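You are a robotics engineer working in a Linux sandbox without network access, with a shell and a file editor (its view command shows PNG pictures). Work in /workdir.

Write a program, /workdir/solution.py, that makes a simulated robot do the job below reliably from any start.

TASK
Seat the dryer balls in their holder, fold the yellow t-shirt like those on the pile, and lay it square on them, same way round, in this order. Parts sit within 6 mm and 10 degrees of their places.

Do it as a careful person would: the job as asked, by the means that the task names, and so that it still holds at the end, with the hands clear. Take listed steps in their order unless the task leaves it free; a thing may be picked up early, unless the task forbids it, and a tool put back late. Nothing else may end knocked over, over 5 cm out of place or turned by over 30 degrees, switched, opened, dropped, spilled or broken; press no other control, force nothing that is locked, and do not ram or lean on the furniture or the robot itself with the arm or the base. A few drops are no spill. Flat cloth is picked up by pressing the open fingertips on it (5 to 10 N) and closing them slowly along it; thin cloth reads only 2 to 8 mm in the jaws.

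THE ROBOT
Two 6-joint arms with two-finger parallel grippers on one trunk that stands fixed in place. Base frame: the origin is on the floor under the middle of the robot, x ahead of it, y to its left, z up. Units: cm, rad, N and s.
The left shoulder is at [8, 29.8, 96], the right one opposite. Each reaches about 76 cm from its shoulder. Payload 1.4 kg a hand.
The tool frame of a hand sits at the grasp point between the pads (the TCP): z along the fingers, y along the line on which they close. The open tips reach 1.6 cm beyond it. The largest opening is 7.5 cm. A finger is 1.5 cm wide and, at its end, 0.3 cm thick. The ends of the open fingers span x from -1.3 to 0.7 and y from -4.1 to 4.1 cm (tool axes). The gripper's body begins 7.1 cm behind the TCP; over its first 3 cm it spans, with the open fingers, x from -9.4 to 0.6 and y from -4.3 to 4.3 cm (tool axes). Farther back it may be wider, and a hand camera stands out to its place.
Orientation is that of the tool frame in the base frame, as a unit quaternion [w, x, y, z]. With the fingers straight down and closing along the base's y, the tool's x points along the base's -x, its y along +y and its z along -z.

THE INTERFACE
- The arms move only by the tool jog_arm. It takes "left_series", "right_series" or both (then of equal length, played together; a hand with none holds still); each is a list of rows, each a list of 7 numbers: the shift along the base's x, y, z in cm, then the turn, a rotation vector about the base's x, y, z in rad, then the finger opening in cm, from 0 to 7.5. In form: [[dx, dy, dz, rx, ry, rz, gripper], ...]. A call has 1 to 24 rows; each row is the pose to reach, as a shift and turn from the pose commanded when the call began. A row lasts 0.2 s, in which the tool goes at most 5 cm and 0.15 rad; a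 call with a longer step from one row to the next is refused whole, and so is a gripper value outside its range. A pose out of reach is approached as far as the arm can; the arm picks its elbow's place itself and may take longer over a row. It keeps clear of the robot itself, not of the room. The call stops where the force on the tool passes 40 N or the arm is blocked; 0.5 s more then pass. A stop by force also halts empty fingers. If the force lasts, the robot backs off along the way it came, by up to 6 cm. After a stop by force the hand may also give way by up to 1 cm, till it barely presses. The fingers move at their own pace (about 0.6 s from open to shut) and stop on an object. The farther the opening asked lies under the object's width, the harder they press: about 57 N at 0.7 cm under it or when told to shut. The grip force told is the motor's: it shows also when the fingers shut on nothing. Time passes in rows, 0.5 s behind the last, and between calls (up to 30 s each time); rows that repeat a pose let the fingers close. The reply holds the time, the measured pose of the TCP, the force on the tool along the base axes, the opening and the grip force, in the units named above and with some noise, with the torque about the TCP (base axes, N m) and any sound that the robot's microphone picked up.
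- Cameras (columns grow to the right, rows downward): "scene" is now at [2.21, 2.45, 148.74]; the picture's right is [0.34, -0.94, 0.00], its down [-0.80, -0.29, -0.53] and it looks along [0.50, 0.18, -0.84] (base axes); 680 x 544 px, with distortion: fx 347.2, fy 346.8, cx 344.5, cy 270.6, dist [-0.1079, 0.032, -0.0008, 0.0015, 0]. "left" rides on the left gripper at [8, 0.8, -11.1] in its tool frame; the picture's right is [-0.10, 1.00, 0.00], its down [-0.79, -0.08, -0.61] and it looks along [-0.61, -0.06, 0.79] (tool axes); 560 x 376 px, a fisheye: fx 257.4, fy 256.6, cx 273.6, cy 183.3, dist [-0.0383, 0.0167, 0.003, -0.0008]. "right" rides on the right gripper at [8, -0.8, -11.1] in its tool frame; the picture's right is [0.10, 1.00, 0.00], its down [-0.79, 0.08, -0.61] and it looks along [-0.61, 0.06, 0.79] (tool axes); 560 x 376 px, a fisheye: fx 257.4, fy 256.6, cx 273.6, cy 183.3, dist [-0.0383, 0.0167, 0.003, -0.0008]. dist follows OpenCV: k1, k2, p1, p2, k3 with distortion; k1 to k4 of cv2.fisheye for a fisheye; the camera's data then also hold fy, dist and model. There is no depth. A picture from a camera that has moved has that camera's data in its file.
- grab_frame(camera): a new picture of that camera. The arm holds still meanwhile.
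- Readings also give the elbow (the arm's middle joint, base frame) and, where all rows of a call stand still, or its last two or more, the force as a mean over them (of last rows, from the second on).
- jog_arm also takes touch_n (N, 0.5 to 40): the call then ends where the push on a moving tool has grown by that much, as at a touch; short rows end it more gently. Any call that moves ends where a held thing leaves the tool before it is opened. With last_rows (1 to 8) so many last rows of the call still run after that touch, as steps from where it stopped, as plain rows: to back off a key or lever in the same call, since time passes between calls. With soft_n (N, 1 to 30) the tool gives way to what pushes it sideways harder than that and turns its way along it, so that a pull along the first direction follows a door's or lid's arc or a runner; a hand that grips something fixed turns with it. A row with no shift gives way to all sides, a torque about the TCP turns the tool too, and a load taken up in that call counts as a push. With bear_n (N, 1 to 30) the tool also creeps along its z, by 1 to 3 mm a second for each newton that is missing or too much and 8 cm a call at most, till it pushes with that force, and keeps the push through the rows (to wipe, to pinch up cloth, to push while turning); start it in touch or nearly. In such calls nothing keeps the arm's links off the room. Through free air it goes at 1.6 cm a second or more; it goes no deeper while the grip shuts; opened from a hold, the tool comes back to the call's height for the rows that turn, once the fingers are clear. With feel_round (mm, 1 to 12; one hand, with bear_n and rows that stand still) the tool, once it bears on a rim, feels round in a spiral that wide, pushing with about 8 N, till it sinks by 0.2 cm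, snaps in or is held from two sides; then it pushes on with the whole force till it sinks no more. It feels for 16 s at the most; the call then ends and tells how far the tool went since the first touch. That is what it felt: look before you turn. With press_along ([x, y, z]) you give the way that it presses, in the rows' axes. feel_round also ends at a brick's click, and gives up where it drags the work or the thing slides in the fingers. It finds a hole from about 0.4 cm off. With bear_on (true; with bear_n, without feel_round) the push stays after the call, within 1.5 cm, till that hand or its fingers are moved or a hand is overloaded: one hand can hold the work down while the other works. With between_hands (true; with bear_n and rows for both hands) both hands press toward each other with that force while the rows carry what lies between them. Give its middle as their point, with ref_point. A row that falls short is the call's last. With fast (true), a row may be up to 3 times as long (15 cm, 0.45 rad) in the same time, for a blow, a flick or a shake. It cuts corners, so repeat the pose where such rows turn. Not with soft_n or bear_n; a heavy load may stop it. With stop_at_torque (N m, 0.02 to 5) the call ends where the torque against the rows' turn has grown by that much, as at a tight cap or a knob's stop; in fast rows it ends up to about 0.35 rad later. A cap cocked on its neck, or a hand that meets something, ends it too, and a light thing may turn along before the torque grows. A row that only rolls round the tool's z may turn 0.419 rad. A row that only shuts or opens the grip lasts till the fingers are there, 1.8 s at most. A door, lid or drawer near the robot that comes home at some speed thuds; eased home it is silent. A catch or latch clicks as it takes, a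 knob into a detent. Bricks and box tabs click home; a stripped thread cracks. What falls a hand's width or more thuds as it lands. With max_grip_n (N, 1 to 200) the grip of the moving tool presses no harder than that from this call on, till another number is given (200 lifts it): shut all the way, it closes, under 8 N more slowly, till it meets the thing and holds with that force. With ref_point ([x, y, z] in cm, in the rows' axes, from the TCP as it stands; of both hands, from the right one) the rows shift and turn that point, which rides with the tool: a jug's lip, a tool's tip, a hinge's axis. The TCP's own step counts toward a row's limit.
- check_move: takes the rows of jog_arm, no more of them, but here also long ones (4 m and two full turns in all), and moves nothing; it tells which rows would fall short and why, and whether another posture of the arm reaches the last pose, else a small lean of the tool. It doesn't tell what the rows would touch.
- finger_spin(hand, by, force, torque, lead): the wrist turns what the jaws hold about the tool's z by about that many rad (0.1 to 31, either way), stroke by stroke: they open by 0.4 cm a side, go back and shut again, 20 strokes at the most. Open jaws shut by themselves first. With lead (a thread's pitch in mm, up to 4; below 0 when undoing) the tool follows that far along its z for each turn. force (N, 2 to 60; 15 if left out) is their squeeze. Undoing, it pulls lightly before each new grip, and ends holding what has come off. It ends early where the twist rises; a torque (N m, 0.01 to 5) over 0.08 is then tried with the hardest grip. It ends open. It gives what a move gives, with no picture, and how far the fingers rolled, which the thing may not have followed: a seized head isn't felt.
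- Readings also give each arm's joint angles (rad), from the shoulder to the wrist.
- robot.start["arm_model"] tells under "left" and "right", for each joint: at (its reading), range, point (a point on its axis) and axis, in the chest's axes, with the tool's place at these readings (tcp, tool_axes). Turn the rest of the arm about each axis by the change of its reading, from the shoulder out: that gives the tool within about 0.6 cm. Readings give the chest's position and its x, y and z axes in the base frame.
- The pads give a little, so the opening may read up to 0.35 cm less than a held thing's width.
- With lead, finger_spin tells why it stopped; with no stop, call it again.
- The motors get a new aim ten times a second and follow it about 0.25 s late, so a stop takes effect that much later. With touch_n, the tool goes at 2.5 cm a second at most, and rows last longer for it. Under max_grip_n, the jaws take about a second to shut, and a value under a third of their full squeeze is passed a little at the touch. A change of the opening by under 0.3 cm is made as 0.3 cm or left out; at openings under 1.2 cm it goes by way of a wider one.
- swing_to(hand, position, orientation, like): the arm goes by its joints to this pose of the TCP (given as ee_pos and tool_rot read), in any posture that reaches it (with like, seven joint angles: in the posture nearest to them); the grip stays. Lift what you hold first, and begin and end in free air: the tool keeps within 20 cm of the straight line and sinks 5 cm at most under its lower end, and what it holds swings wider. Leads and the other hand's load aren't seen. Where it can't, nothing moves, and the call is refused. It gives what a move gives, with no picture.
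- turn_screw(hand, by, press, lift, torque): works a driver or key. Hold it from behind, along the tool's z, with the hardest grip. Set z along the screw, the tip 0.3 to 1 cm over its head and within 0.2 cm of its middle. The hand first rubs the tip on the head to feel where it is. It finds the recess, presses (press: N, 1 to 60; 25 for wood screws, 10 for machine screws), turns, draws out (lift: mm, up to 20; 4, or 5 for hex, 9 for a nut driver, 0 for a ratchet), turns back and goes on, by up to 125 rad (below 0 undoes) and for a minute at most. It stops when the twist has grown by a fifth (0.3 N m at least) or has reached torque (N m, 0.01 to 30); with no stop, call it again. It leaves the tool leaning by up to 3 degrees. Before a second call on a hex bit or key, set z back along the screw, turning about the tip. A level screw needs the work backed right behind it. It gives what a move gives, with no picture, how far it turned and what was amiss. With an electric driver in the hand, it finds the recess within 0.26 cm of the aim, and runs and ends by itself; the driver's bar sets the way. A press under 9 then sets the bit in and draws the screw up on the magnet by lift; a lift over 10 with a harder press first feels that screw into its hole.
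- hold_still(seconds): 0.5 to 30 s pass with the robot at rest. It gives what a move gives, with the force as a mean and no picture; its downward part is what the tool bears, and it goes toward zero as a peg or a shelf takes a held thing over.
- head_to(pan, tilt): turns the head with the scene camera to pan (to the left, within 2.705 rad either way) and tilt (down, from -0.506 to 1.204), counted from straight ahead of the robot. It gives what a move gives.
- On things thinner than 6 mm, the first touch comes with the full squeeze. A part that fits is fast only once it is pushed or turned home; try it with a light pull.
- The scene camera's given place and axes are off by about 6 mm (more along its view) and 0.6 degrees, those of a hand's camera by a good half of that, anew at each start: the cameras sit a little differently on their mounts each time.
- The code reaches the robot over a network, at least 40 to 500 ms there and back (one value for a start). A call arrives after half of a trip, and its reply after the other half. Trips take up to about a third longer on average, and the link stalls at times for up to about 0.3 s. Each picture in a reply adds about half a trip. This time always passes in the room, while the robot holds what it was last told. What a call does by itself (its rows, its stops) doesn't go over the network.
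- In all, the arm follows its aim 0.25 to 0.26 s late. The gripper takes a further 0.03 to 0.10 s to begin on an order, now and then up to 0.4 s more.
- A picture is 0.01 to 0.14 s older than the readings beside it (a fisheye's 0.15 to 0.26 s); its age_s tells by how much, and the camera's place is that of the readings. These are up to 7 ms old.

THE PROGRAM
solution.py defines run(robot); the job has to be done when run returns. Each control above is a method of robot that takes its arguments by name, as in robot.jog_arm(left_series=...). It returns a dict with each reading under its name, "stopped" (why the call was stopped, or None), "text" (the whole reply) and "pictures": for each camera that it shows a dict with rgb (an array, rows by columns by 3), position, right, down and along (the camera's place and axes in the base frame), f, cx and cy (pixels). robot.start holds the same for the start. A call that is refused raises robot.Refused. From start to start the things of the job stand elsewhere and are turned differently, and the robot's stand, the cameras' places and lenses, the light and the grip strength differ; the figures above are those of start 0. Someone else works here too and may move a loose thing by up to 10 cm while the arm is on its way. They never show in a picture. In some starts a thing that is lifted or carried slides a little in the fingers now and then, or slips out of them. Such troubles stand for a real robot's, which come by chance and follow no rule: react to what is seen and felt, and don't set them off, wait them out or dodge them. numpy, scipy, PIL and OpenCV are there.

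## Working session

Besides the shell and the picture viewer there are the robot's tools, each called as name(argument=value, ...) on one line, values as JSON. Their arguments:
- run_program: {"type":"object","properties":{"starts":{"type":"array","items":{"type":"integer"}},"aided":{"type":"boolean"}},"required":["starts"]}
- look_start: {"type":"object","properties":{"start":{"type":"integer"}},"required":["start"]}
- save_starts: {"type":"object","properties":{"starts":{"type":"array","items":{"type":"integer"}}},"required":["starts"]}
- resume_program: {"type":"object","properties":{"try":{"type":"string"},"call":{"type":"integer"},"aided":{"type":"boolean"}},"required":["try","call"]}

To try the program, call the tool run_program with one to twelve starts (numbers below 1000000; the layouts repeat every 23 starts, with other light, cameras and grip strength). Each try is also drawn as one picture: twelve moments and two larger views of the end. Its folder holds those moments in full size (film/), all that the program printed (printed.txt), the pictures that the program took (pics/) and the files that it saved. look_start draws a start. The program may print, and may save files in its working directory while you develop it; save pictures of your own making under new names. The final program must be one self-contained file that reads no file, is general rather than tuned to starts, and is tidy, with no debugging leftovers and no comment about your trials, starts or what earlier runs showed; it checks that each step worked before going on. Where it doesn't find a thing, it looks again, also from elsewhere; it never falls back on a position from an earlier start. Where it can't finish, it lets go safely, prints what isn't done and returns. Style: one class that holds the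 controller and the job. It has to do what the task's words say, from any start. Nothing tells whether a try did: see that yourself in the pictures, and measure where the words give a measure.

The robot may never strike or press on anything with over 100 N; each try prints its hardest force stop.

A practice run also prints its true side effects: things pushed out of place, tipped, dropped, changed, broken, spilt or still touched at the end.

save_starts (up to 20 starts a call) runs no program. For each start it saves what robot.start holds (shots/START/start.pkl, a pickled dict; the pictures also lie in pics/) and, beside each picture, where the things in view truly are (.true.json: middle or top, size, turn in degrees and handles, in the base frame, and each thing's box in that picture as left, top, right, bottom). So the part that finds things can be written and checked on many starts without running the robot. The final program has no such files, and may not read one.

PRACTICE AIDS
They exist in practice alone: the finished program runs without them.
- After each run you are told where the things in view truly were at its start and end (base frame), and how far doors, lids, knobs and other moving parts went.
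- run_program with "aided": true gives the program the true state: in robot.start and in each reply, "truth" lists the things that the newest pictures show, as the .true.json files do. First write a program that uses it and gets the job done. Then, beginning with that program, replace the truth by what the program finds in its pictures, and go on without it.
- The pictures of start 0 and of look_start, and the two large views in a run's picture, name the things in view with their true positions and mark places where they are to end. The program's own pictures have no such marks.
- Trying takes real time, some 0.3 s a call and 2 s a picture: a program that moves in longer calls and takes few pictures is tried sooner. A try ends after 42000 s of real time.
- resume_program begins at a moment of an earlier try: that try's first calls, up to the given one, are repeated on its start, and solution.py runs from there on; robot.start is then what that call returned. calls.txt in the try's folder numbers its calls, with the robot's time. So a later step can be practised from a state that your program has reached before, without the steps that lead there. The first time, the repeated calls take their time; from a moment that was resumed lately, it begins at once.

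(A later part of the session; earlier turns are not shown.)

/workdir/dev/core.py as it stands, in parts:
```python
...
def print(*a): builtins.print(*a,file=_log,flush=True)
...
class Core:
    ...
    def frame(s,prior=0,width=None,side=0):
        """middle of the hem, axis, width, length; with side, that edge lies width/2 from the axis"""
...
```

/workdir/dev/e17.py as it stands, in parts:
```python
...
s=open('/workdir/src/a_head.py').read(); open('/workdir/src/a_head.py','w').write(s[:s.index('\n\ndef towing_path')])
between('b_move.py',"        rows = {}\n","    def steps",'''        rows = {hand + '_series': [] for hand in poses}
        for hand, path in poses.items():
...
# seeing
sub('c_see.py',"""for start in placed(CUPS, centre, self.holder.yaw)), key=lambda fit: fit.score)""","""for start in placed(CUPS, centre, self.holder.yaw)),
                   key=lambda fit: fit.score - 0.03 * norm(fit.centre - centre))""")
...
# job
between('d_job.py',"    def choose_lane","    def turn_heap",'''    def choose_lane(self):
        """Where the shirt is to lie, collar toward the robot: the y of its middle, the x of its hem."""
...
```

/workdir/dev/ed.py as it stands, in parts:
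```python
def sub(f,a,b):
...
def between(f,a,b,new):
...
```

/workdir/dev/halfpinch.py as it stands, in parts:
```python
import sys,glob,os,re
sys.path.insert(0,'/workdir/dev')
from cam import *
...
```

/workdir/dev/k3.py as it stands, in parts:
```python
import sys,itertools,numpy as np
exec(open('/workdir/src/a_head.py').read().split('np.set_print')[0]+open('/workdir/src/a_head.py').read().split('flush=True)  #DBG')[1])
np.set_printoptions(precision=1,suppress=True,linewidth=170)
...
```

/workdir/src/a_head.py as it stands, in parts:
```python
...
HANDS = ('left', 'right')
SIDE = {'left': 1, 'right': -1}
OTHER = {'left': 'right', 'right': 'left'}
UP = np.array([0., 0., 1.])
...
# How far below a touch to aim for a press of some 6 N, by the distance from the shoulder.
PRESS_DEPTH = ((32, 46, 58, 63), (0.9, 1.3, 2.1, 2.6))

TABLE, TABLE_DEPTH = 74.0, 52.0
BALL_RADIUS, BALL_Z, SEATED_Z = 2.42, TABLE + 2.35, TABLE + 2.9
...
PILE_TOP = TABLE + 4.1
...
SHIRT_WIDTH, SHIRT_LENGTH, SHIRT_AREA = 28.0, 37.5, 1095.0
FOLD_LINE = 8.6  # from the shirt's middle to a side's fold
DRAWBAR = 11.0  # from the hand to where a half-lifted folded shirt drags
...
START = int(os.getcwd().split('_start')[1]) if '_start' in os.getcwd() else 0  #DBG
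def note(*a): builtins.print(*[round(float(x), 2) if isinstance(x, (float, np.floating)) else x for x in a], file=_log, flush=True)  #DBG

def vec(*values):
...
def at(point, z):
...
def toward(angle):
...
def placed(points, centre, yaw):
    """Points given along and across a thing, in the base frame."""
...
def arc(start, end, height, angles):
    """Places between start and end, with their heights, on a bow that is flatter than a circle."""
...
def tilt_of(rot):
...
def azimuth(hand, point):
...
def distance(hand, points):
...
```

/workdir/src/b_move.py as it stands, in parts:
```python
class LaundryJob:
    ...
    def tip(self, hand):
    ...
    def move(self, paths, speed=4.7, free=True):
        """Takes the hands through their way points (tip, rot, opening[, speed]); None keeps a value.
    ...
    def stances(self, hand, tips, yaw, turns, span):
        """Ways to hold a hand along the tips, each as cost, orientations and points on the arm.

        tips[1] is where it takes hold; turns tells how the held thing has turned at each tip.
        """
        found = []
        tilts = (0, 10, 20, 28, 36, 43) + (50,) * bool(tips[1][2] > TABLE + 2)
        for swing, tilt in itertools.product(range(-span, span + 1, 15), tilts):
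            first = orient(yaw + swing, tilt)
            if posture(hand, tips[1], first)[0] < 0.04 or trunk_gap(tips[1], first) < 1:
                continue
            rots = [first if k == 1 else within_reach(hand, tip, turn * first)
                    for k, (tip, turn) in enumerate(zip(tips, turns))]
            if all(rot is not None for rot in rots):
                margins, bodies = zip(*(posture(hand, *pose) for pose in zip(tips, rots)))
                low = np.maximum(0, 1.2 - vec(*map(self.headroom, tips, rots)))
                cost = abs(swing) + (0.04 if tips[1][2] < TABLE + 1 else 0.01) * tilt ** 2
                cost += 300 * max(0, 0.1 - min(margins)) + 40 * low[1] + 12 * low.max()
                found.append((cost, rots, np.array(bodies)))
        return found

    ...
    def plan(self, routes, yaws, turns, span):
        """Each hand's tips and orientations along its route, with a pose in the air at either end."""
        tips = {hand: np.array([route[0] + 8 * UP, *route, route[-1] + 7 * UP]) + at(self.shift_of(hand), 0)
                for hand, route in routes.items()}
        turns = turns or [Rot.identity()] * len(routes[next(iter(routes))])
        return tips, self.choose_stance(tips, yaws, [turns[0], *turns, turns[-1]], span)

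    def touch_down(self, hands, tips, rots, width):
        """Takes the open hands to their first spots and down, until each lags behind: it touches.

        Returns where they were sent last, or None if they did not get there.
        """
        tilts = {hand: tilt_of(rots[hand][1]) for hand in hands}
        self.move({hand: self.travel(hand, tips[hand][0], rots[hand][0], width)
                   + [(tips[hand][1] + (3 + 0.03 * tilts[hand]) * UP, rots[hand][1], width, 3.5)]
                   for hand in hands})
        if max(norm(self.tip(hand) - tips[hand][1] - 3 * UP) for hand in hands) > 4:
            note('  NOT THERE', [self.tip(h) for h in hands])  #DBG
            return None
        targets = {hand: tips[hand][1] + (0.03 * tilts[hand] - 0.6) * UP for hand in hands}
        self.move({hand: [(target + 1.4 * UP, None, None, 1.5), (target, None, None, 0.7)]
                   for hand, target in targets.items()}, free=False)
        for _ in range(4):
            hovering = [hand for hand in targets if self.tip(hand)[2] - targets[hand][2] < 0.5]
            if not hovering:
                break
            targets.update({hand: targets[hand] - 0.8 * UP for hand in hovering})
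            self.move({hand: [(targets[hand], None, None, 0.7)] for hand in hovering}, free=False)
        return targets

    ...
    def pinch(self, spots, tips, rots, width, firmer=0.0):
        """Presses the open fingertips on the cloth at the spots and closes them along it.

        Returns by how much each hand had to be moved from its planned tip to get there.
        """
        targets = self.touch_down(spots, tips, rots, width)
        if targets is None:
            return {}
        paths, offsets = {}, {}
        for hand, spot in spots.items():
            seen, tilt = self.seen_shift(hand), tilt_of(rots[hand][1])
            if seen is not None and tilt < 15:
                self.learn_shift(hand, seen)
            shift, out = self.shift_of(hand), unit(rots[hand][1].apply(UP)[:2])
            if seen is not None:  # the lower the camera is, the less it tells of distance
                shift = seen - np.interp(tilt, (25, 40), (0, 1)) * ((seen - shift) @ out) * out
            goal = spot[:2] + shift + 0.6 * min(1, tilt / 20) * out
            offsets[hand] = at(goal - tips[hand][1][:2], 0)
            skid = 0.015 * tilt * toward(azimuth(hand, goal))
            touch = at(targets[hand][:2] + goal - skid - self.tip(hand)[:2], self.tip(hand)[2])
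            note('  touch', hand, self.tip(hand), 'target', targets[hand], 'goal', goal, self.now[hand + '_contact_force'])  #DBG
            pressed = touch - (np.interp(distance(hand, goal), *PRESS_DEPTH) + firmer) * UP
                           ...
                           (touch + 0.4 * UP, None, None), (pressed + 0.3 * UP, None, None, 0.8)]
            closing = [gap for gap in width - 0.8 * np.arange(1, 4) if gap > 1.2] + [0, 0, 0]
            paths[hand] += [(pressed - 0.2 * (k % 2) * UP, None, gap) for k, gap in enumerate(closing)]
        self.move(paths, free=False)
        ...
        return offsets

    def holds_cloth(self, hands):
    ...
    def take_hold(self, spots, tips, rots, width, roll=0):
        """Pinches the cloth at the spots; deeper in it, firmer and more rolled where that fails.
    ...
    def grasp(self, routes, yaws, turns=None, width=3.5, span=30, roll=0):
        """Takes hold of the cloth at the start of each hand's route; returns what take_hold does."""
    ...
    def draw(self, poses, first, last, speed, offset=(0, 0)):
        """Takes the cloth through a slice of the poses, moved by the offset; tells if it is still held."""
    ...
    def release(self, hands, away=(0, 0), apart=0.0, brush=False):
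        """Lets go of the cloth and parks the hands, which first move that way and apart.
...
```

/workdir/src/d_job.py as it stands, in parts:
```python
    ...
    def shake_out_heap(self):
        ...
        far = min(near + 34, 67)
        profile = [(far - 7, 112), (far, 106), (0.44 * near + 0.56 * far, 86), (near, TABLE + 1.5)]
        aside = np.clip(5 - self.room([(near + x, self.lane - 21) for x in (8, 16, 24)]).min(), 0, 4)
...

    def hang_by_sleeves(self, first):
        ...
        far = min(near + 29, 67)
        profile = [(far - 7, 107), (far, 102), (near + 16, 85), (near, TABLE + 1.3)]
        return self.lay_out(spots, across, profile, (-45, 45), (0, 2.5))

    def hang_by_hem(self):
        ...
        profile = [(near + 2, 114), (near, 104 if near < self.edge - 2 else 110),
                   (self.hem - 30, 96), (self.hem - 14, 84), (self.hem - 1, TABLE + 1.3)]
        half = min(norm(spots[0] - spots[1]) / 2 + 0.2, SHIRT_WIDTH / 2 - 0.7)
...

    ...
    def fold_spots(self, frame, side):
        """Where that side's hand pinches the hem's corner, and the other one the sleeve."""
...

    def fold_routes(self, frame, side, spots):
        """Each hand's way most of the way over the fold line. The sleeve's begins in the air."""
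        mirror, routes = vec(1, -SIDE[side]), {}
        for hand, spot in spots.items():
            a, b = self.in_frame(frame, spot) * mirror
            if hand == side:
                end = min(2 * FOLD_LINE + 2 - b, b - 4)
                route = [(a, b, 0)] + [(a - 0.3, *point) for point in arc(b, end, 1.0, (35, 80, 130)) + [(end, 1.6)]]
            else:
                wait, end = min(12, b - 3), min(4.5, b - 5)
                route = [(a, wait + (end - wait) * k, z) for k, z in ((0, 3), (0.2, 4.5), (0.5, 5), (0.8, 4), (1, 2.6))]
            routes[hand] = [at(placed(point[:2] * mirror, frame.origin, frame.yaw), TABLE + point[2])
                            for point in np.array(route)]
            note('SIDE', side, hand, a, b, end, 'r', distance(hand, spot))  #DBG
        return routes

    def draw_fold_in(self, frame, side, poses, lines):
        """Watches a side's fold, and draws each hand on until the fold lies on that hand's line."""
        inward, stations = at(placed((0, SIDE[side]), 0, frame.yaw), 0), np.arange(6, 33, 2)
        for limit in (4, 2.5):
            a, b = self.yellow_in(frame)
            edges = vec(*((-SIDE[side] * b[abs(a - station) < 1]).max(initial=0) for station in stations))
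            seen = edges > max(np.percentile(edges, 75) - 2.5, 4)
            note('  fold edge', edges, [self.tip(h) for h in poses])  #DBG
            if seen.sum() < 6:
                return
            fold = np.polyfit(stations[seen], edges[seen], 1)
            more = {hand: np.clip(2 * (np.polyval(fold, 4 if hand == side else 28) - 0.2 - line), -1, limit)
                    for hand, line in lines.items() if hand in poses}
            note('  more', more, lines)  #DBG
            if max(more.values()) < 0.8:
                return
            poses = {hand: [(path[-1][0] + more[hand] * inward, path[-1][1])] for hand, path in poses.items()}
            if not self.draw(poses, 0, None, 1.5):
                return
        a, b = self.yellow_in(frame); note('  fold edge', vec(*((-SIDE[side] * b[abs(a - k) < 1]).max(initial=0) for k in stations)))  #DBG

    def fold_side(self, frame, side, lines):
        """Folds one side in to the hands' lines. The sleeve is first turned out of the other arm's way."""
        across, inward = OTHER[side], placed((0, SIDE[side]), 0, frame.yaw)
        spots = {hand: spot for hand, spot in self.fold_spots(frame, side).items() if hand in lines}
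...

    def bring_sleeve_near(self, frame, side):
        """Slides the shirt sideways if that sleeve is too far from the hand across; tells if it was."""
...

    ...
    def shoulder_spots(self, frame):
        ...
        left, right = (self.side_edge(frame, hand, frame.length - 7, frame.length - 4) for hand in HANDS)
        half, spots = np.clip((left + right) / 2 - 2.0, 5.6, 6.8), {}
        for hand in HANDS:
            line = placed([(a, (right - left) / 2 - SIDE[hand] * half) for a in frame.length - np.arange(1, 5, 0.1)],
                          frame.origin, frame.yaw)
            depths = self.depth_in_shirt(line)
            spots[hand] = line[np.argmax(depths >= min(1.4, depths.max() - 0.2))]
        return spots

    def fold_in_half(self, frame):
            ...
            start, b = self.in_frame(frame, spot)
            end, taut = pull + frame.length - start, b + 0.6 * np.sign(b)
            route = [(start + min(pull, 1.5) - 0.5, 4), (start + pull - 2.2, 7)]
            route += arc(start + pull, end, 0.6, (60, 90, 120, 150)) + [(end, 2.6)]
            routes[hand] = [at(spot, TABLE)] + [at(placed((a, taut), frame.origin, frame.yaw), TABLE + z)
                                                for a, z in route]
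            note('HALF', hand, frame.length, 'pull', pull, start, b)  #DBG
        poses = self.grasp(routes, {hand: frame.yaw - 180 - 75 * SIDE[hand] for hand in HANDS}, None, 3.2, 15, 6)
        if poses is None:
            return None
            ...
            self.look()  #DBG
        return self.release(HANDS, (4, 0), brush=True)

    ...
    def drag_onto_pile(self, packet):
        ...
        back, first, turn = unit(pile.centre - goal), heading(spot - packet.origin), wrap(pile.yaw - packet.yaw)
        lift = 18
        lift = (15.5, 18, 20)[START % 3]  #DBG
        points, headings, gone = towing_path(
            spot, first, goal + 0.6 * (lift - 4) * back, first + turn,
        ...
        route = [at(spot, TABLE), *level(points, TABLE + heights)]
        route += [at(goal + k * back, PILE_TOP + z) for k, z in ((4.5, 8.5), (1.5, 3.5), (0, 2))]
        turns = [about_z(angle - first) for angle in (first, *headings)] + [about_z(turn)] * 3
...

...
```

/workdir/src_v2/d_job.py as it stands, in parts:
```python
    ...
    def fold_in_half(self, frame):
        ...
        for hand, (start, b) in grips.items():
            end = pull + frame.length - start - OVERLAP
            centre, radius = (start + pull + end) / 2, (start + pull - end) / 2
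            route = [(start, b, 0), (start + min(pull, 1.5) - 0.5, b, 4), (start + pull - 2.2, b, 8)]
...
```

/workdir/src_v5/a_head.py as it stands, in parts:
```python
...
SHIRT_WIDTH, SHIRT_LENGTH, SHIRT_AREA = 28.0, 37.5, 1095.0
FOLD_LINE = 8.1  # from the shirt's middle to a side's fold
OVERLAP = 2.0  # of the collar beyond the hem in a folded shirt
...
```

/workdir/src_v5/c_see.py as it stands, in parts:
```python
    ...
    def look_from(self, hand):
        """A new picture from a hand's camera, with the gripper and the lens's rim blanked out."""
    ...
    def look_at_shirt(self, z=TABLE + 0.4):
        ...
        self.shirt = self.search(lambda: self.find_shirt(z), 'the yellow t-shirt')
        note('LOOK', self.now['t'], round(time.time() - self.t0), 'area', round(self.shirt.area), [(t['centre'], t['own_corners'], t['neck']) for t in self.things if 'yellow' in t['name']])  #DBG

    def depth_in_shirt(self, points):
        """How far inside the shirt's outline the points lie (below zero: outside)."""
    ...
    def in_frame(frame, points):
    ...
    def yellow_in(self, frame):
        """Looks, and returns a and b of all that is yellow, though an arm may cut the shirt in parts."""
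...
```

```bash
cd /workdir && rm -rf src_v6 && cp -r src src_v6 && cat > /tmp/e.py <<'E'
import sys; sys.path.insert(0,'/workdir/dev')
from ed import sub, between
sub('a_head.py',"""PRESS_DEPTH = ((32, 46, 58, 63), (0.9, 1.3, 2.1, 2.6))
""","""PRESS_DEPTH = ((32, 46, 58, 63), (0.9, 1.3, 2.1, 2.6))
DROOP = ((46, 62), (0.3, 1.2))  # how far the fingertips hang below their reading, likewise
""")
sub('a_head.py',"FOLD_LINE = 8.6","FOLD_LINE = 8.1")
sub('b_move.py',"""        tilts = (0, 10, 20, 28, 36, 43) + (50,) * bool(tips[1][2] > TABLE + 2)
""","""        airborne = bool(tips[1][2] > TABLE + 2)
        tilts = (0, 10, 20, 28, 36, 43) + (50,) * airborne
""")
sub('b_move.py',"(0.04 if tips[1][2] < TABLE + 1 else 0.01)","(0.01 if airborne else 0.04)")
sub('b_move.py',"""                for hand, route in routes.items()}
        turns =""","""                for hand, route in routes.items()}
        for hand, path in tips.items():
            path[:, 2] += np.interp(distance(hand, path), *DROOP)
        turns =""")
sub('b_move.py',"""+ [(tips[hand][1] + (3 + 0.03 * tilts[hand]) * UP, rots[hand][1], width, 3.5)]""","""+ [(tips[hand][1] + 3 * UP, rots[hand][1], width, 3.5)]""")
sub('b_move.py',"""        tilts = {hand: tilt_of(rots[hand][1]) for hand in hands}
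        self.move({hand: self.travel""","""        self.move({hand: self.travel""")
sub('b_move.py',"""tips[hand][1] + (0.03 * tilts[hand] - 0.6) * UP for hand in hands}""","""tips[hand][1] + (0.012 * tilt_of(rots[hand][1]) - 0.9) * UP for hand in hands}""")
sub('b_move.py',"""            offsets[hand] = at(goal - tips[hand][1][:2], 0)
""","""            offsets[hand] = at(goal - tips[hand][1][:2], 0.6 * np.clip(self.tip(hand)[2] - tips[hand][1][2], -1, 1))
""")
sub('b_move.py',"closing = [gap for gap in width - 0.8 * np.arange(1, 4) if gap > 1.2] + [0, 0, 0]","closing = [*np.arange(width - 0.8, 1.2, -0.8), 0, 0, 0]")
sub('d_job.py',"(near, TABLE + 1.5)]","(near, TABLE + 1.2)]")
sub('d_job.py',"(near + 16, 85), (near, TABLE + 1.3)]","(near + 16, 85), (near, TABLE + 1.0)]")
sub('d_job.py',"(self.hem - 14, 84), (self.hem - 1, TABLE + 1.3)]","(self.hem - 14, 83.5), (self.hem - 1, TABLE + 0.6)]")
between('d_job.py',"    def fold_routes(","    def bring_sleeve_near(",'''    def fold_routes(self, frame, side, spots):
        """Each hand's way over the fold line. The sleeve's has three more points, to where it waits."""
        mirror, routes = vec(1, -SIDE[side]), {}
        for hand, spot in spots.items():
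            a, b = self.in_frame(frame, spot) * mirror
            if hand == side:
                end = min(2 * FOLD_LINE + 1.6 - b, b - 4)
                route = arc(b, end, 1.0, (35, 80, 130)) + [(end, 1.8)]
            else:
                wait, end = min(12.5, b - 3), min(2 * FOLD_LINE + 3.6 - b, b - 6)
                route = arc(b, wait, 0.9, (50, 100)) + [(wait, 2.8)]
                route += [(min(y, wait - 0.5), max(z, 3.5)) for y, z in arc(b, end, 0.62, (80, 110, 140))] + [(end, 2.6)]
            routes[hand] = [at(placed((a, y) * mirror, frame.origin, frame.yaw), TABLE + z) for y, z in [(b, 0)] + route]
            note('SIDE', side, hand, a, b, end, 'r', distance(hand, spot))  #DBG
        return routes

    def draw_fold_in(self, frame, side, poses, lines):
        """Watches a side's fold, and draws each hand on until the fold lies on that hand's line."""
        inward, stations = at(placed((0, SIDE[side]), 0, frame.yaw), 0), np.arange(6, 33, 2)
        for limit in (4, 2.5):
            a, b = self.yellow_in(frame)
            edges = vec(*((-SIDE[side] * b[abs(a - station) < 1]).max(initial=0) for station in stations))
            seen = edges > max(np.percentile(edges, 75) - 2.5, 4)
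            note('  fold edge', edges, [self.tip(h) for h in poses])  #DBG
            if seen.sum() < 6:
                return
            fold = np.polyfit(stations[seen], edges[seen], 1)
            more = {hand: np.clip(2 * (np.polyval(fold, 4 if hand == side else 28) - 0.2 - line), 0, limit)
                    for hand, line in lines.items() if hand in poses}
            note('  more', more, lines)  #DBG
            if max(more.values()) < 0.8:
                return
            poses = {hand: [(path[-1][0] + more[hand] * inward, path[-1][1])] for hand, path in poses.items()}
            if not self.draw(poses, 0, None, 1.5):
                return
        a, b = self.yellow_in(frame); note('  fold edge', vec(*((-SIDE[side] * b[abs(a - k) < 1]).max(initial=0) for k in stations)))  #DBG

    def fold_side(self, frame, side, lines):
        """Folds one side in to the hands' lines. The sleeve is first turned out of the other arm's way."""
        across, inward = OTHER[side], placed((0, SIDE[side]), 0, frame.yaw)
        spots = {hand: spot for hand, spot in self.fold_spots(frame, side).items() if hand in lines}
        routes = self.fold_routes(frame, side, spots)
        together = {hand: route[-5:] for hand, route in routes.items()}
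        tips, rots = self.plan(together, {hand: azimuth(hand, route[0]) for hand, route in together.items()}, None, 30)
        if rots is None:
            return
        poses = {}
        if across in lines:
            lifted = self.grasp({across: routes[across][:4]}, {across: azimuth(across, spots[across])}, width=3.2)
            if lifted is None:
                return
            sleeve = list(zip(tips[across][1:-1] - tips[across][1] + lifted[across][-1][0], rots[across][1:-1]))
            self.draw({across: lifted[across][:-1] + sleeve[:1]}, 0, None, 3)
            poses[across] = sleeve[1:]
        if side in lines and self.holds_cloth(poses):
            poses.update(self.take_hold({side: spots[side]}, tips, rots, 3.2) or {})
        if self.holds_cloth(lines) and self.draw(poses, 0, None, 2.5):
            self.draw_fold_in(frame, side, poses, lines)
        if poses:
            if START // 2 % 2: return self.release(poses, inward)  #DBG
            self.release(poses, 2.5 * inward, brush=True)

''')
sub('d_job.py',"half, spots = np.clip((left + right) / 2 - 2.0, 5.6, 6.8), {}","half, spots = np.clip((left + right) / 2 - 1.7, 5.8, 7.0), {}")
sub('d_job.py',"""            line = placed([(a, (right - left) / 2 - SIDE[hand] * half) for a in frame.length - np.arange(1, 5, 0.1)],
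                          frame.origin, frame.yaw)
            depths = self.depth_in_shirt(line)
            spots[hand] = line[np.argmax(depths >= min(1.4, depths.max() - 0.2))]
""","""            line = placed([(a, (right - left) / 2 - SIDE[hand] * half) for a in frame.length - np.arange(0, 4, 0.1)],
                          frame.origin, frame.yaw)
            depths = self.depth_in_shirt(line)
            inset = 2.2
            inset = (2.2, 3.3)[START % 2]  #DBG
            spots[hand] = line[np.argmax(depths >= min(0.1, depths.max()))] - inset * toward(frame.yaw)
""")
sub('d_job.py',"""            end, taut = pull + frame.length - start, b + 0.6 * np.sign(b)
""","""            end = pull + frame.length - start
""")
sub('d_job.py',"""            routes[hand] = [at(spot, TABLE)] + [at(placed((a, taut), frame.origin, frame.yaw), TABLE + z)
                                                for a, z in route]
""","""            taut = b - SIDE[hand] * np.linspace(0.6, 1.3, len(route))
            routes[hand] = [at(spot, TABLE)] + [at(placed((a, y), frame.origin, frame.yaw), TABLE + z)
                                                for (a, z), y in zip(route, taut)]
""")
sub('d_job.py',"""for hand in HANDS}, None, 3.2, 15, 6)
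""","""for hand in HANDS}, None, 4.2, 15)
        for hand in HANDS: self.look_from(hand)  #DBG
""")
sub('d_job.py',"return self.release(HANDS, (4, 0), brush=True)","return self.release(HANDS, (4, 0), 1, brush=True)")
sub('d_job.py',"""        lift = 18
        lift = (15.5, 18, 20)[START % 3]  #DBG
""","""        lift = 14.5
""")
sub('d_job.py',"((4.5, 8.5), (1.5, 3.5), (0, 2))","((4.5, 7.5), (1.5, 3), (0, 1.5))")
sub('c_see.py',"[(t['centre'], t['own_corners'], t['neck']) for t in self.things if 'yellow' in t['name']])","[{k: v for k, v in t.items() if k not in ('box', 'name')} for t in self.things if 'yellow' in t['name'] or ('red' in t['name'] and z > PILE_TOP)])")
E
python3 /tmp/e.py && cat dev/ed.py && python3 - <<'E'
import json,glob
f=sorted(glob.glob('/workdir/shots/*/pics/*scene.true.json'))[0]
print(open(f).read()[:3000])
E
ST=1 bash dev/mockall.sh
```

```text
def sub(f,a,b):
    f='/workdir/src/'+f; s=open(f).read(); assert s.count(a)==1,(f,a,s.count(a)); open(f,'w').write(s.replace(a,b))
def between(f,a,b,new):
    f='/workdir/src/'+f; s=open(f).read(); i=s.index(a); j=s.index(b,i+1); open(f,'w').write(s[:i]+new+s[j:])
{"time_s": 0.0, "things": [{"name": "ball holder", "centre": [43.7, 38.6, 75.0], "size": [7.2, 20.0, 2.1], "yaw": -175.0, "tilt": 0, "foot_top_z": [74.0, 76.1], "box": [228, 244, 308, 278]}, {"name": "dryer ball", "centre": [56.1, 23.4, 76.3], "size": [5.0, 5.0, 4.7], "yaw": 77.0, "tilt": 0, "foot_top_z": [74.0, 78.7], "box": [329, 225, 348, 244]}, {"name": "dryer ball", "centre": [56.7, 31.7, 76.3], "size": [5.0, 5.0, 4.7], "yaw": 122.0, "tilt": 0, "foot_top_z": [74.0, 78.7], "box": [306, 216, 320, 234]}, {"name": "dryer ball", "centre": [39.9, -7.6, 76.3], "size": [5.0, 5.0, 4.7], "yaw": 85.0, "tilt": 0, "foot_top_z": [74.0, 78.7], "box": [433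, 312, 448, 332]}, {"name": "yellow t-shirt", "centre": [54.4, -0.3, 76.4], "corners": [[58.5, 11.4, 74.2], [46.6, 5.1, 74.2], [48.7, -8.0, 78.0], [64.9, -8.5, 74.4]], "top_z": 81.0, "own_corners": [[53.0, 2.1, 74.2], [49.4, 7.1, 74.3], [51.6, 7.7, 74.4], [59.3, -5.5, 74.1]], "lies_open": 0.26, "neck": [56.6, 11.5, 74.2], "box": [376, 238, 423, 281]}, {"name": "folded red t-shirt", "centre": [59.0, -22.0, 77.0], "size": [18.0, 19.9, 2.0], "yaw": -113.0, "tilt": 0, "foot_top_z": [76.0, 78.1], "box": [473, 257, 533, 313]}, {"name": "folded teal t-shirt", "centre": [58.9, -22.9, 75.0], "size": [18.0, 19.9, 2.0], "yaw": -116.0, "tilt": 0, "foot_top_z": [73.7, 76.2], "box": [475, 285, 534, 317]}]}

 0; LANE 6.0 gap -1.5 hem 65.0 edge 31.8 reach 62.3; fold_sideleft stance [(7, 36, 45), (-49, 43, 43)] gap 4.7 cost 85.3; fold_in_half stance [(-50, 28, 28), (60, 28, 31)] gap 5.0 cost 62.7; fold_in_half SLIDE {'left': ([52.1, 11.2]), 'right': ([53.1, -0.4])} [4.2 0.4] 0.0; fold_in_half stance [(-70, 20, 20), (80, 28, 32)] gap 3.9 cost 56.8;
 1; LANE -10.0 gap 1.5 hem 63.0 edge 26.4 reach 62.2; fold_sideleft SLIDE {'right': ([ 58.6, -11. ]), 'left': ([35.5, -6.9])} [0. 6.5] 0.0; fold_in_half stance [(-70, 20, 22), (80, 28, 28)] gap 3.9 cost 57.1;
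 2; LANE -10.0 gap 1.8 hem 64.0 edge 31.2 reach 63.1; fold_sideleft SLIDE {'right': ([ 59.7, -11. ]), 'left': ([36.6, -6.9])} [0. 7.] 0.0; fold_in_half stance [(-50, 20, 23), (60, 36, 36)] gap 5.0 cost 67.8; fold_in_half SLIDE {'left': ([51.1, 2.2]), 'right': ([52.1, -9.4])} [4.6 0.4] 0.0; fold_in_half stance [(-70, 20, 22), (80, 28, 28)] gap 3.9 cost 56.8;
 3; LANE -2.0 gap 1.1 hem 64.0 edge 30.4 reach 59.9; fold_in_half stance [(-50, 28, 28), (60, 28, 28)] gap 5.0 cost 62.7; fold_in_half SLIDE {'left': ([51.1, 3.2]), 'right': ([52.1, -8.4])} [3.9 0.4] 0.0; fold_in_half stance [(-70, 20, 20), (80, 28, 28)] gap 3.9 cost 56.7;
 4; LANE -13.0 gap 0.8 hem 58.0 edge 22.8 reach 59.3; fold_sideleft SLIDE {'right': ([ 53.7, -14. ]), 'left': ([30.6, -9.9])} [0. 6.5] 0.0; fold_in_half stance [(-50, 20, 20), (60, 36, 36)] gap 5.0 cost 67.8; fold_in_half SLIDE {'left': ([45.1, -1.4]), 'right': ([ 46.1, -13. ])} [3.4 0.3] 0.0; fold_in_half stance [(-70, 20, 25), (80, 28, 28)] gap 3.9 cost 56.8;
 5; LANE -2.0 gap 4.0 hem 66.0 edge 32.4 reach 61.8; fold_sideright stance [(15, 36, 39), (-54, 50, 50)] gap 4.2 cost 82.0; fold_in_half stance [(-50, 28, 28), (60, 28, 28)] gap 5.0 cost 62.7; fold_in_half SLIDE {'left': ([53.1, 3.2]), 'right': ([54.1, -8.4])} [3.9 0.4] 0.0; fold_in_half stance [(-70, 20, 20), (80, 28, 28)] gap 3.9 cost 56.7;
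 6; LANE -4.0 gap 1.3 hem 63.0 edge 26.8 reach 59.7; fold_in_half stance [(-70, 20, 22), (80, 28, 28)] gap 3.9 cost 56.8;
 7; LANE 0.0 gap 4.9 hem 63.0 edge 20.8 reach 58.3; fold_in_half stance [(-70, 20, 20), (80, 28, 30)] gap 3.9 cost 56.8;
 8; LANE -18.0 gap 0.6 hem 60.0 edge 26.4 reach 63.7; fold_sideleft SLIDE {'right': ([ 55.7, -19. ]), 'left': ([ 32.6, -14.9])} [ 0. 12.5] 0.0; fold_in_half stance [(-50, 20, 20), (60, 36, 36)] gap 5.0 cost 67.8; fold_in_half SLIDE {'left': ([47.1, -0.4]), 'right': ([ 48.1, -12. ])} [3.8 0.3] 0.0; fold_in_half stance [(-70, 20, 22), (80, 28, 28)] gap 3.9 cost 56.8;
 9; LANE -8.0 gap 1.4 hem 65.0 edge 36.2 reach 63.1; fold_sideleft SLIDE {'right': ([60.7, -9. ]), 'left': ([37.6, -4.9])} [0. 5.5] 0.0; fold_sideright stance [(15, 36, 36), (-55, 50, 50)] gap 4.6 cost 76.8; fold_in_half stance [(-50, 28, 34), (60, 28, 33)] gap 5.0 cost 62.7; fold_in_half SLIDE {'left': ([52.1, 2.6]), 'right': ([53.1, -9. ])} [8.6 0.8] 0.0; fold_in_half stance [(-70, 20, 22), (80, 28, 28)] gap 3.9 cost 56.7;
 10; LANE 10.0 gap 1.2 hem 63.0 edge 22.2 reach 62.2; fold_in_half stance [(-70, 20, 20), (80, 28, 35)] gap 3.9 cost 56.8;
 11; LANE -2.0 gap 2.0 hem 63.0 edge 20.2 reach 59.0; fold_in_half stance [(-70, 20, 20), (80, 28, 28)] gap 3.9 cost 56.8;
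 12; LANE -15.0 gap -5.1 hem 61.0 edge 27.0 reach 62.9; fold_sideleft stance [(-2, 36, 49), (43, 36, 36)] gap 5.5 cost 112.6; fold_sideleft SLIDE {'right': ([ 56.6, -16. ]), 'left': ([ 33.5, -11.9])} [0. 8.] 0.0; fold_sideright stance [(11, 28, 28), (-76, 50, 50)] gap 4.2 cost 75.6; fold_in_half stance [(-50, 20, 23), (60, 36, 36)] gap 5.0 cost 67.8; fold_in_half SLIDE {'left': ([48.1, -1.8]), 'right': ([ 49.1, -13.4])} [3.5 0.3] 0.0; fold_in_half stance [(-70, 20, 25), (80, 28, 28)] gap 3.9 cost 57.0;
 13; LANE -2.0 gap 3.5 hem 63.0 edge 27.8 reach 59.0; fold_in_half stance [(-50, 28, 28), (60, 28, 28)] gap 5.0 cost 62.7; fold_in_half SLIDE {'left': ([50.1, 3.2]), 'right': ([51.1, -8.4])} [2.3 0.2] 0.0; fold_in_half stance [(-70, 20, 20), (80, 28, 28)] gap 3.9 cost 56.8;
 14; LANE 2.0 gap 2.3 hem 66.0 edge 31.6 reach 61.8; fold_in_half stance [(-50, 28, 28), (60, 28, 28)] gap 5.0 cost 62.7; fold_in_half SLIDE {'left': ([53.1, 7.2]), 'right': ([54.1, -4.4])} [3.1 0.3] 0.0; fold_in_half stance [(-70, 20, 20), (80, 28, 30)] gap 3.9 cost 56.8;
 15; LANE -2.0 gap 4.1 hem 66.0 edge 31.8 reach 61.8; fold_sideright stance [(15, 36, 39), (-54, 50, 50)] gap 4.2 cost 81.9; fold_in_half stance [(-50, 28, 28), (60, 28, 28)] gap 5.0 cost 62.7; fold_in_half SLIDE {'left': ([53.1, 3.2]), 'right': ([54.1, -8.4])} [3.3 0.3] 0.0; fold_in_half stance [(-70, 20, 20), (80, 28, 28)] gap 3.9 cost 57.0;
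 16; LANE -2.0 gap 4.1 hem 63.0 edge 26.6 reach 59.0; fold_in_half stance [(-70, 20, 20), (80, 28, 28)] gap 4.8 cost 47.4;
 17; LANE 0.0 gap 7.5 hem 63.0 edge 26.4 reach 58.3; fold_in_half stance [(-70, 20, 20), (80, 28, 30)] gap 3.9 cost 56.8;
 18; LANE -4.0 gap 1.3 hem 59.0 edge 21.2 reach 56.0; fold_in_half stance [(-50, 28, 28), (60, 28, 28)] gap 5.0 cost 62.7; fold_in_half SLIDE {'left': ([46.1, 1.2]), 'right': ([ 47.1, -10.4])} [2.5 0.2] 0.0; fold_in_half stance [(-70, 20, 22), (80, 28, 28)] gap 3.9 cost 56.8;
 19; LANE 0.0 gap 8.2 hem 65.0 edge 31.0 reach 60.3; fold_sideleft stance [(17, 36, 42), (-53, 50, 50)] gap 5.0 cost 76.8; fold_in_half stance [(-50, 28, 28), (60, 28, 28)] gap 3.7 cost 74.8; fold_in_half SLIDE {'left': ([52.1, 5.2]), 'right': ([53.1, -6.4])} [3.5 0.3] 0.0; fold_in_half stance [(-70, 28, 28), (80, 28, 30)] gap 4.3 cost 66.0;
 20; LANE 0.0 gap 6.0 hem 63.0 edge 22.2 reach 58.3; fold_in_half stance [(-70, 20, 20), (80, 28, 30)] gap 3.9 cost 56.8;
 21; LANE -3.0 gap 1.2 hem 65.0 edge 30.8 reach 61.2; fold_sideright stance [(14, 36, 36), (-55, 50, 50)] gap 4.6 cost 76.8; fold_in_half stance [(-50, 28, 28), (60, 28, 28)] gap 5.0 cost 62.7; fold_in_half SLIDE {'left': ([52.1, 2.2]), 'right': ([53.1, -9.4])} [3.3 0.3] 0.0; fold_in_half stance [(-70, 20, 22), (80, 28, 28)] gap 3.9 cost 57.0;
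 22; LANE -5.0 gap 1.7 hem 66.0 edge 32.0 reach 62.9; fold_sideleft stance [(-7, 36, 45), (48, 36, 36)] gap 4.2 cost 83.6; fold_sideright stance [(12, 36, 36), (-72, 50, 50)] gap 4.7 cost 91.8; fold_in_half stance [(-50, 28, 28), (60, 28, 28)] gap 5.0 cost 62.7; fold_in_half SLIDE {'left': ([53.1, 0.2]), 'right': ([ 54.1, -11.4])} [3.5 0.3] 0.0; fold_in_half stance [(-70, 20, 22), (80, 28, 28)] gap 3.9 cost 57.0;
```

run_program(starts=[391,395,373,376,377,380,383,384,387,388,390,370], aided=true)

```text
start 391: the program ran to its end; ended at 310 s after 162 calls; force stops 0; side effects: none; picture: runs/044_start391/film.png
truly, at the start (base frame, cm): ball holder middle [43.7, 38.6, 75.0], turned -175.0 degrees; dryer ball middle [56.1, 23.4, 76.3], turned 77.0 degrees; dryer ball middle [56.7, 31.7, 76.3], turned 122.0 degrees; dryer ball middle [39.9, -7.6, 76.3], turned 85.0 degrees; yellow t-shirt middle [54.4, -0.3, 76.4], its own corners (two of the hem, then the upper outer ends) [[53.0, 2.1, 74.2], [49.4, 7.1, 74.3], [51.6, 7.7, 74.4], [59.3, -5.5, 74.1]], the middle of its top edge [56.6, 11.5, 74.2], 26% lying open; folded red t-shirt middle [59.0, -22.0, 77.0], turned -113.0 degrees; folded teal t-shirt middle [58.9, -22.9, 75.0], turned -116.0 degrees
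truly, at the end (base frame, cm): ball holder middle [43.7, 38.6, 75.0], turned -175.0 degrees; dryer ball middle [43.8, 38.4, 76.9], turned 159.0 degrees; dryer ball middle [44.1, 32.5, 76.9], turned 68.0 degrees; dryer ball middle [43.4, 44.9, 76.9], turned -169.0 degrees; yellow t-shirt middle [57.8, -22.4, 79.6], its own corners (two of the hem, then the upper outer ends) [[67.8, -22.5, 79.6], [65.2, -25.1, 79.0], [59.6, -29.5, 78.9], [58.1, -15.0, 78.9]], the middle of its top edge [66.0, -23.6, 78.9], 27% lying open
Done.

start 395: the program ran to its end; ended at 310 s after 174 calls; force stops 0; side effects: none; picture: runs/044_start395/film.png
truly, at the start (base frame, cm): ball holder middle [47.6, 15.2, 75.0], turned 102.0 degrees; dryer ball middle [42.4, 30.0, 76.3], turned -83.0 degrees; dryer ball middle [28.1, -3.8, 76.3], turned 72.0 degrees; dryer ball middle [45.6, -28.6, 76.3], turned 142.0 degrees; yellow t-shirt middle [42.8, -9.7, 76.4], its own corners (two of the hem, then the upper outer ends) [[41.2, -7.5, 74.2], [37.0, -2.9, 74.3], [39.2, -2.0, 74.4], [48.3, -14.3, 74.1]], the middle of its top edge [43.8, 2.3, 74.2], 26% lying open
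truly, at the end (base frame, cm): ball holder middle [47.6, 15.2, 75.0], turned 102.0 degrees; dryer ball middle [54.2, 16.4, 77.1], turned -98.0 degrees; dryer ball middle [48.0, 15.1, 76.9], turned 107.0 degrees; dryer ball middle [41.4, 13.5, 76.9], turned -139.0 degrees; yellow t-shirt middle [49.7, -57.0, 79.5], its own corners (two of the hem, then the upper outer ends) [[54.1, -49.8, 79.0], [55.2, -52.6, 79.3], [52.2, -61.7, 79.3], [52.6, -57.7, 80.6]], the middle of its top edge [57.7, -52.4, 78.5], 26% lying open
Done.

start 373: the program ran to its end; ended at 344 s after 180 calls; force stops 0; side effects: none; picture: runs/044_start373/film.png
truly, at the start (base frame, cm): ball holder middle [57.2, 24.7, 75.0], turned 96.0 degrees; dryer ball middle [46.7, 12.0, 76.3], turned -124.0 degrees; dryer ball middle [53.5, 2.8, 76.3], turned -140.0 degrees; dryer ball middle [36.4, -16.6, 76.3], turned 177.0 degrees; yellow t-shirt middle [56.3, -19.5, 76.4], its own corners (two of the hem, then the upper outer ends) [[54.3, -17.6, 74.2], [49.4, -13.8, 74.3], [51.4, -12.6, 74.4], [62.5, -23.2, 74.1]], the middle of its top edge [55.2, -7.6, 74.2], 26% lying open
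truly, at the end (base frame, cm): ball holder middle [57.2, 24.7, 75.0], turned 96.0 degrees; dryer ball middle [63.4, 25.3, 77.0], turned -102.0 degrees; dryer ball middle [57.6, 24.6, 77.1], turned -116.0 degrees; dryer ball middle [51.2, 24.2, 77.0], turned -147.0 degrees; yellow t-shirt middle [60.5, -40.3, 79.7], its own corners (two of the hem, then the upper outer ends) [[68.8, -43.4, 79.3], [66.9, -46.1, 79.1], [62.2, -40.6, 79.4], [61.0, -36.0, 79.8]], the middle of its top edge [68.6, -43.9, 79.7], 26% lying open
Done.

start 376: the program ran to its end; ended at 390 s after 207 calls; force stops 0; side effects: none; picture: runs/044_start376/film.png
truly, at the start (base frame, cm): ball holder middle [37.1, 14.8, 75.0], turned 179.0 degrees; dryer ball middle [55.8, 8.0, 76.3], turned -152.0 degrees; dryer ball middle [33.5, -13.9, 76.3], turned -160.0 degrees; dryer ball middle [34.8, -27.2, 76.3], turned 71.0 degrees; yellow t-shirt middle [51.3, -34.2, 76.4], its own corners (two of the hem, then the upper outer ends) [[49.9, -31.8, 74.2], [46.3, -26.8, 74.3], [48.5, -26.2, 74.4], [56.2, -39.4, 74.1]], the middle of its top edge [53.5, -22.4, 74.2], 26% lying open
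truly, at the end (base frame, cm): ball holder middle [37.1, 14.8, 75.0], turned 179.0 degrees; dryer ball middle [36.7, 14.9, 76.9], turned 178.0 degrees; dryer ball middle [36.7, 8.8, 77.0], turned -158.0 degrees; dryer ball middle [37.2, 21.2, 76.9], turned -150.0 degrees; yellow t-shirt middle [39.6, -66.2, 79.4], its own corners (two of the hem, then the upper outer ends) [[48.6, -64.0, 79.6], [48.3, -69.2, 79.5], [37.0, -64.7, 78.5], [43.0, -62.6, 79.0]], the middle of its top edge [48.7, -66.7, 79.5], 26% lying open; folded red t-shirt middle [41.6, -67.1, 77.0], turned -95.0 degrees
Done.

start 377: the program ran to its end; ended at 333 s after 173 calls; force stops 0; side effects: none; picture: runs/044_start377/film.png
truly, at the start (base frame, cm): ball holder middle [58.5, 21.0, 75.0], turned 5.0 degrees; dryer ball middle [47.0, 15.9, 76.3], turned 118.0 degrees; dryer ball middle [48.9, 35.6, 76.3], turned 88.0 degrees; dryer ball middle [45.0, 1.5, 76.3], turned 32.0 degrees; yellow t-shirt middle [60.2, -11.7, 76.4], its own corners (two of the hem, then the upper outer ends) [[59.0, -9.2, 74.2], [55.9, -3.9, 74.3], [58.1, -3.5, 74.4], [64.6, -17.4, 74.1]], the middle of its top edge [63.5, -0.2, 74.2], 26% lying open
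truly, at the end (base frame, cm): ball holder middle [58.5, 21.0, 75.0], turned 5.0 degrees; dryer ball middle [59.0, 14.7, 77.0], turned 81.0 degrees; dryer ball middle [58.1, 21.1, 77.0], turned 36.0 degrees; dryer ball middle [58.2, 26.9, 76.9], turned 16.0 degrees; yellow t-shirt middle [55.5, -42.6, 79.5], its own corners (two of the hem, then the upper outer ends) [[62.3, -37.1, 79.0], [63.4, -39.7, 79.5], [56.5, -50.8, 78.1], [60.2, -38.9, 80.3]], the middle of its top edge [62.1, -40.5, 79.3], 27% lying open
Done.

start 380: the program ran to its end; ended at 319 s after 175 calls; force stops 0; side effects: none; picture: runs/044_start380/film.png
truly, at the start (base frame, cm): ball holder middle [46.5, 8.5, 75.0], turned 100.0 degrees; dryer ball middle [33.1, -1.9, 76.3], turned 41.0 degrees; dryer ball middle [40.5, 19.6, 76.3], turned -43.0 degrees; dryer ball middle [35.0, -15.9, 76.3], turned 32.0 degrees; yellow t-shirt middle [48.1, -9.4, 76.4], its own corners (two of the hem, then the upper outer ends) [[46.3, -7.2, 74.2], [42.2, -2.7, 74.3], [44.2, -1.8, 74.4], [53.7, -13.9, 74.1]], the middle of its top edge [48.8, 2.6, 74.2], 26% lying open; folded red t-shirt middle [45.4, -40.3, 77.0], turned -66.0 degrees; folded teal t-shirt middle [46.1, -40.3, 75.0], turned -69.0 degrees
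truly, at the end (base frame, cm): ball holder middle [46.5, 8.5, 75.0], turned 100.0 degrees; dryer ball middle [46.9, 8.4, 77.0], turned 66.0 degrees; dryer ball middle [52.4, 9.8, 77.0], turned -55.0 degrees; dryer ball middle [39.8, 7.6, 76.9], turned 97.0 degrees; yellow t-shirt middle [43.6, -41.3, 79.6], its own corners (two of the hem, then the upper outer ends) [[49.0, -35.5, 79.0], [51.6, -45.9, 78.2], [43.8, -40.6, 78.6], [45.7, -36.8, 79.0]], the middle of its top edge [52.2, -38.2, 78.6], 28% lying open; folded red t-shirt middle [45.5, -40.3, 77.0], turned -66.0 degrees; folded teal t-shirt middle [46.1, -40.3, 75.0], turned -69.0 degrees
Done.

start 383: the program ran to its end; ended at 292 s after 157 calls; force stops 0; side effects: none; picture: runs/044_start383/film.png
truly, at the start (base frame, cm): ball holder middle [58.8, 23.4, 75.0], turned -92.0 degrees; dryer ball middle [37.5, -12.7, 76.3], turned -100.0 degrees; dryer ball middle [39.5, 27.3, 76.3], turned 62.0 degrees; dryer ball middle [42.8, -35.6, 76.3], turned 58.0 degrees; yellow t-shirt middle [56.5, -11.6, 76.4], its own corners (two of the hem, then the upper outer ends) [[54.1, -10.1, 74.2], [48.7, -7.1, 74.3], [50.4, -5.6, 74.4], [63.2, -14.2, 74.1]], the middle of its top edge [53.4, 0.0, 74.2], 26% lying open
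truly, at the end (base frame, cm): ball holder middle [58.8, 23.4, 75.0], turned -92.0 degrees; dryer ball middle [58.8, 23.6, 77.0], turned -56.0 degrees; dryer ball middle [64.8, 23.2, 77.0], turned 83.0 degrees; dryer ball middle [52.9, 23.5, 76.9], turned 143.0 degrees; yellow t-shirt middle [60.7, -53.8, 79.6], its own corners (two of the hem, then the upper outer ends) [[68.3, -50.8, 79.1], [69.3, -54.5, 79.2], [61.3, -53.4, 78.8], [64.7, -50.7, 80.1]], the middle of its top edge [69.8, -52.5, 78.6], 26% lying open
Done.

start 384: the program ran to its end; ended at 294 s after 155 calls; force stops 0; side effects: none; picture: runs/044_start384/film.png
truly, at the start (base frame, cm): ball holder middle [49.9, 32.3, 75.0], turned 148.0 degrees; dryer ball middle [36.7, 14.5, 76.3], turned 28.0 degrees; dryer ball middle [55.5, 12.7, 76.3], turned 153.0 degrees; dryer ball middle [40.9, -21.6, 76.3], turned 107.0 degrees; yellow t-shirt middle [42.9, -7.6, 76.4], its own corners (two of the hem, then the upper outer ends) [[41.5, -5.2, 74.2], [37.8, -0.2, 74.3], [40.0, 0.4, 74.4], [47.9, -12.8, 74.1]], the middle of its top edge [45.1, 4.2, 74.2], 26% lying open
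truly, at the end (base frame, cm): ball holder middle [49.9, 32.3, 75.0], turned 148.0 degrees; dryer ball middle [52.9, 37.5, 77.0], turned 80.0 degrees; dryer ball middle [50.1, 32.4, 76.9], turned -166.0 degrees; dryer ball middle [46.8, 27.2, 77.0], turned -138.0 degrees; yellow t-shirt middle [45.8, -47.2, 79.4], its own corners (two of the hem, then the upper outer ends) [[54.1, -47.9, 79.2], [52.2, -51.4, 79.0], [41.5, -51.2, 78.9], [46.8, -46.1, 78.6]], the middle of its top edge [54.8, -49.9, 78.5], 26% lying open; folded red t-shirt middle [47.6, -49.8, 77.0], turned -115.0 degrees; folded teal t-shirt middle [47.5, -50.7, 75.0], turned -118.0 degrees
Done.

start 387: the program ran to its end; ended at 180 s after 98 calls; force stops 0; side effects: none; picture: runs/044_start387/film.png
truly, at the start (base frame, cm): ball holder middle [53.1, 37.9, 75.0], turned -44.0 degrees; dryer ball middle [56.9, 14.8, 76.3], turned -16.0 degrees; dryer ball middle [46.4, 11.8, 76.3], turned 180.0 degrees; dryer ball middle [41.2, -18.0, 76.3], turned 148.0 degrees; yellow t-shirt middle [53.9, -6.5, 76.4], its own corners (two of the hem, then the upper outer ends) [[52.3, -4.2, 74.2], [48.3, 0.5, 74.3], [50.5, 1.2, 74.4], [59.2, -11.4, 74.1]], the middle of its top edge [55.3, 5.4, 74.2], 26% lying open
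truly, at the end (base frame, cm): ball holder middle [52.9, 38.2, 75.0], turned -43.0 degrees; dryer ball middle [53.0, 38.3, 76.9], turned 13.0 degrees; dryer ball middle [57.5, 42.6, 77.1], turned -140.0 degrees; dryer ball middle [49.0, 33.3, 77.0], turned -137.0 degrees; yellow t-shirt middle [41.0, -12.7, 73.8], its own corners (two of the hem, then the upper outer ends) [[38.0, -17.0, 74.1], [65.6, -12.5, 75.0], [35.8, -14.1, 74.8], [29.3, -2.2, 64.0]], the middle of its top edge [30.0, -22.9, 70.8], 43% lying open; folded red t-shirt middle [55.3, -37.8, 77.0], turned -75.0 degrees
Not done: fold the t-shirt, lay it on the pile; the t-shirt does not come to lie flat.

start 388: the program ran to its end; ended at 331 s after 167 calls; force stops 0; side effects: none; picture: runs/044_start388/film.png
truly, at the start (base frame, cm): ball holder middle [45.6, 30.6, 75.0], turned 63.0 degrees; dryer ball middle [45.1, 18.1, 76.3], turned -165.0 degrees; dryer ball middle [31.0, 13.7, 76.3], turned 11.0 degrees; dryer ball middle [29.2, -25.7, 76.3], turned 148.0 degrees; yellow t-shirt middle [45.7, -12.6, 76.4], its own corners (two of the hem, then the upper outer ends) [[44.3, -10.2, 74.2], [40.6, -5.2, 74.3], [42.8, -4.6, 74.4], [50.7, -17.8, 74.1]], the middle of its top edge [47.9, -0.8, 74.2], 26% lying open
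truly, at the end (base frame, cm): ball holder middle [45.6, 30.6, 75.0], turned 63.0 degrees; dryer ball middle [45.8, 30.6, 76.9], turned -147.0 degrees; dryer ball middle [51.7, 27.7, 76.9], turned 44.0 degrees; dryer ball middle [40.3, 33.5, 76.9], turned -108.0 degrees; yellow t-shirt middle [46.6, -55.4, 79.3], its own corners (two of the hem, then the upper outer ends) [[52.9, -53.2, 79.3], [54.2, -55.3, 79.0], [49.9, -53.5, 79.2], [50.3, -47.1, 78.5]], the middle of its top edge [55.8, -52.9, 78.2], 31% lying open; folded red t-shirt middle [47.8, -55.1, 77.0], turned -63.0 degrees
Done.

start 390: the program ran to its end; ended at 323 s after 165 calls; force stops 0; side effects: none; picture: runs/044_start390/film.png
truly, at the start (base frame, cm): ball holder middle [49.1, 23.6, 75.0], turned -161.0 degrees; dryer ball middle [41.5, 7.0, 76.3], turned 171.0 degrees; dryer ball middle [49.8, 2.8, 76.3], turned 119.0 degrees; dryer ball middle [38.7, -11.4, 76.3], turned -77.0 degrees; yellow t-shirt middle [56.1, -12.3, 76.4], its own corners (two of the hem, then the upper outer ends) [[54.3, -10.2, 74.2], [50.0, -5.8, 74.3], [52.1, -4.9, 74.4], [61.8, -16.7, 74.1]], the middle of its top edge [56.5, -0.3, 74.2], 26% lying open
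truly, at the end (base frame, cm): ball holder middle [49.1, 23.6, 75.0], turned -161.0 degrees; dryer ball middle [51.5, 17.3, 76.9], turned 169.0 degrees; dryer ball middle [48.9, 23.9, 76.9], turned 116.0 degrees; dryer ball middle [46.9, 29.4, 76.9], turned -63.0 degrees; yellow t-shirt middle [49.3, -52.8, 79.5], its own corners (two of the hem, then the upper outer ends) [[57.6, -47.4, 79.2], [58.9, -51.5, 79.5], [47.6, -57.2, 78.9], [44.7, -47.1, 78.8]], the middle of its top edge [57.1, -50.9, 79.6], 27% lying open
Done.

start 370: the program ran to its end; ended at 437 s after 223 calls; force stops 0; side effects: none; picture: runs/044_start370/film.png
truly, at the start (base frame, cm): ball holder middle [49.6, 23.3, 75.0], turned -36.0 degrees; dryer ball middle [50.0, -5.3, 76.3], turned 62.0 degrees; dryer ball middle [37.8, 4.1, 76.3], turned 170.0 degrees; dryer ball middle [41.6, -15.1, 76.3], turned 166.0 degrees; yellow t-shirt middle [57.6, -24.0, 76.4], its own corners (two of the hem, then the upper outer ends) [[56.2, -21.6, 74.2], [52.6, -16.6, 74.3], [54.8, -16.0, 74.4], [62.5, -29.3, 74.1]], the middle of its top edge [60.0, -12.3, 74.2], 26% lying open
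truly, at the end (base frame, cm): ball holder middle [49.6, 23.3, 75.0], turned -36.0 degrees; dryer ball middle [49.9, 23.5, 77.1], turned 120.0 degrees; dryer ball middle [53.7, 28.4, 77.0], turned -132.0 degrees; dryer ball middle [46.2, 18.3, 76.9], turned -117.0 degrees; yellow t-shirt middle [50.3, -7.6, 75.0], its own corners (two of the hem, then the upper outer ends) [[69.6, -6.9, 76.2], [69.3, -13.0, 75.2], [40.2, -7.8, 78.8], [41.4, -6.7, 75.1]], the middle of its top edge [32.9, -5.4, 74.2], 44% lying open
Not done: fold the t-shirt, lay it on the pile; the t-shirt does not fold in half.
```

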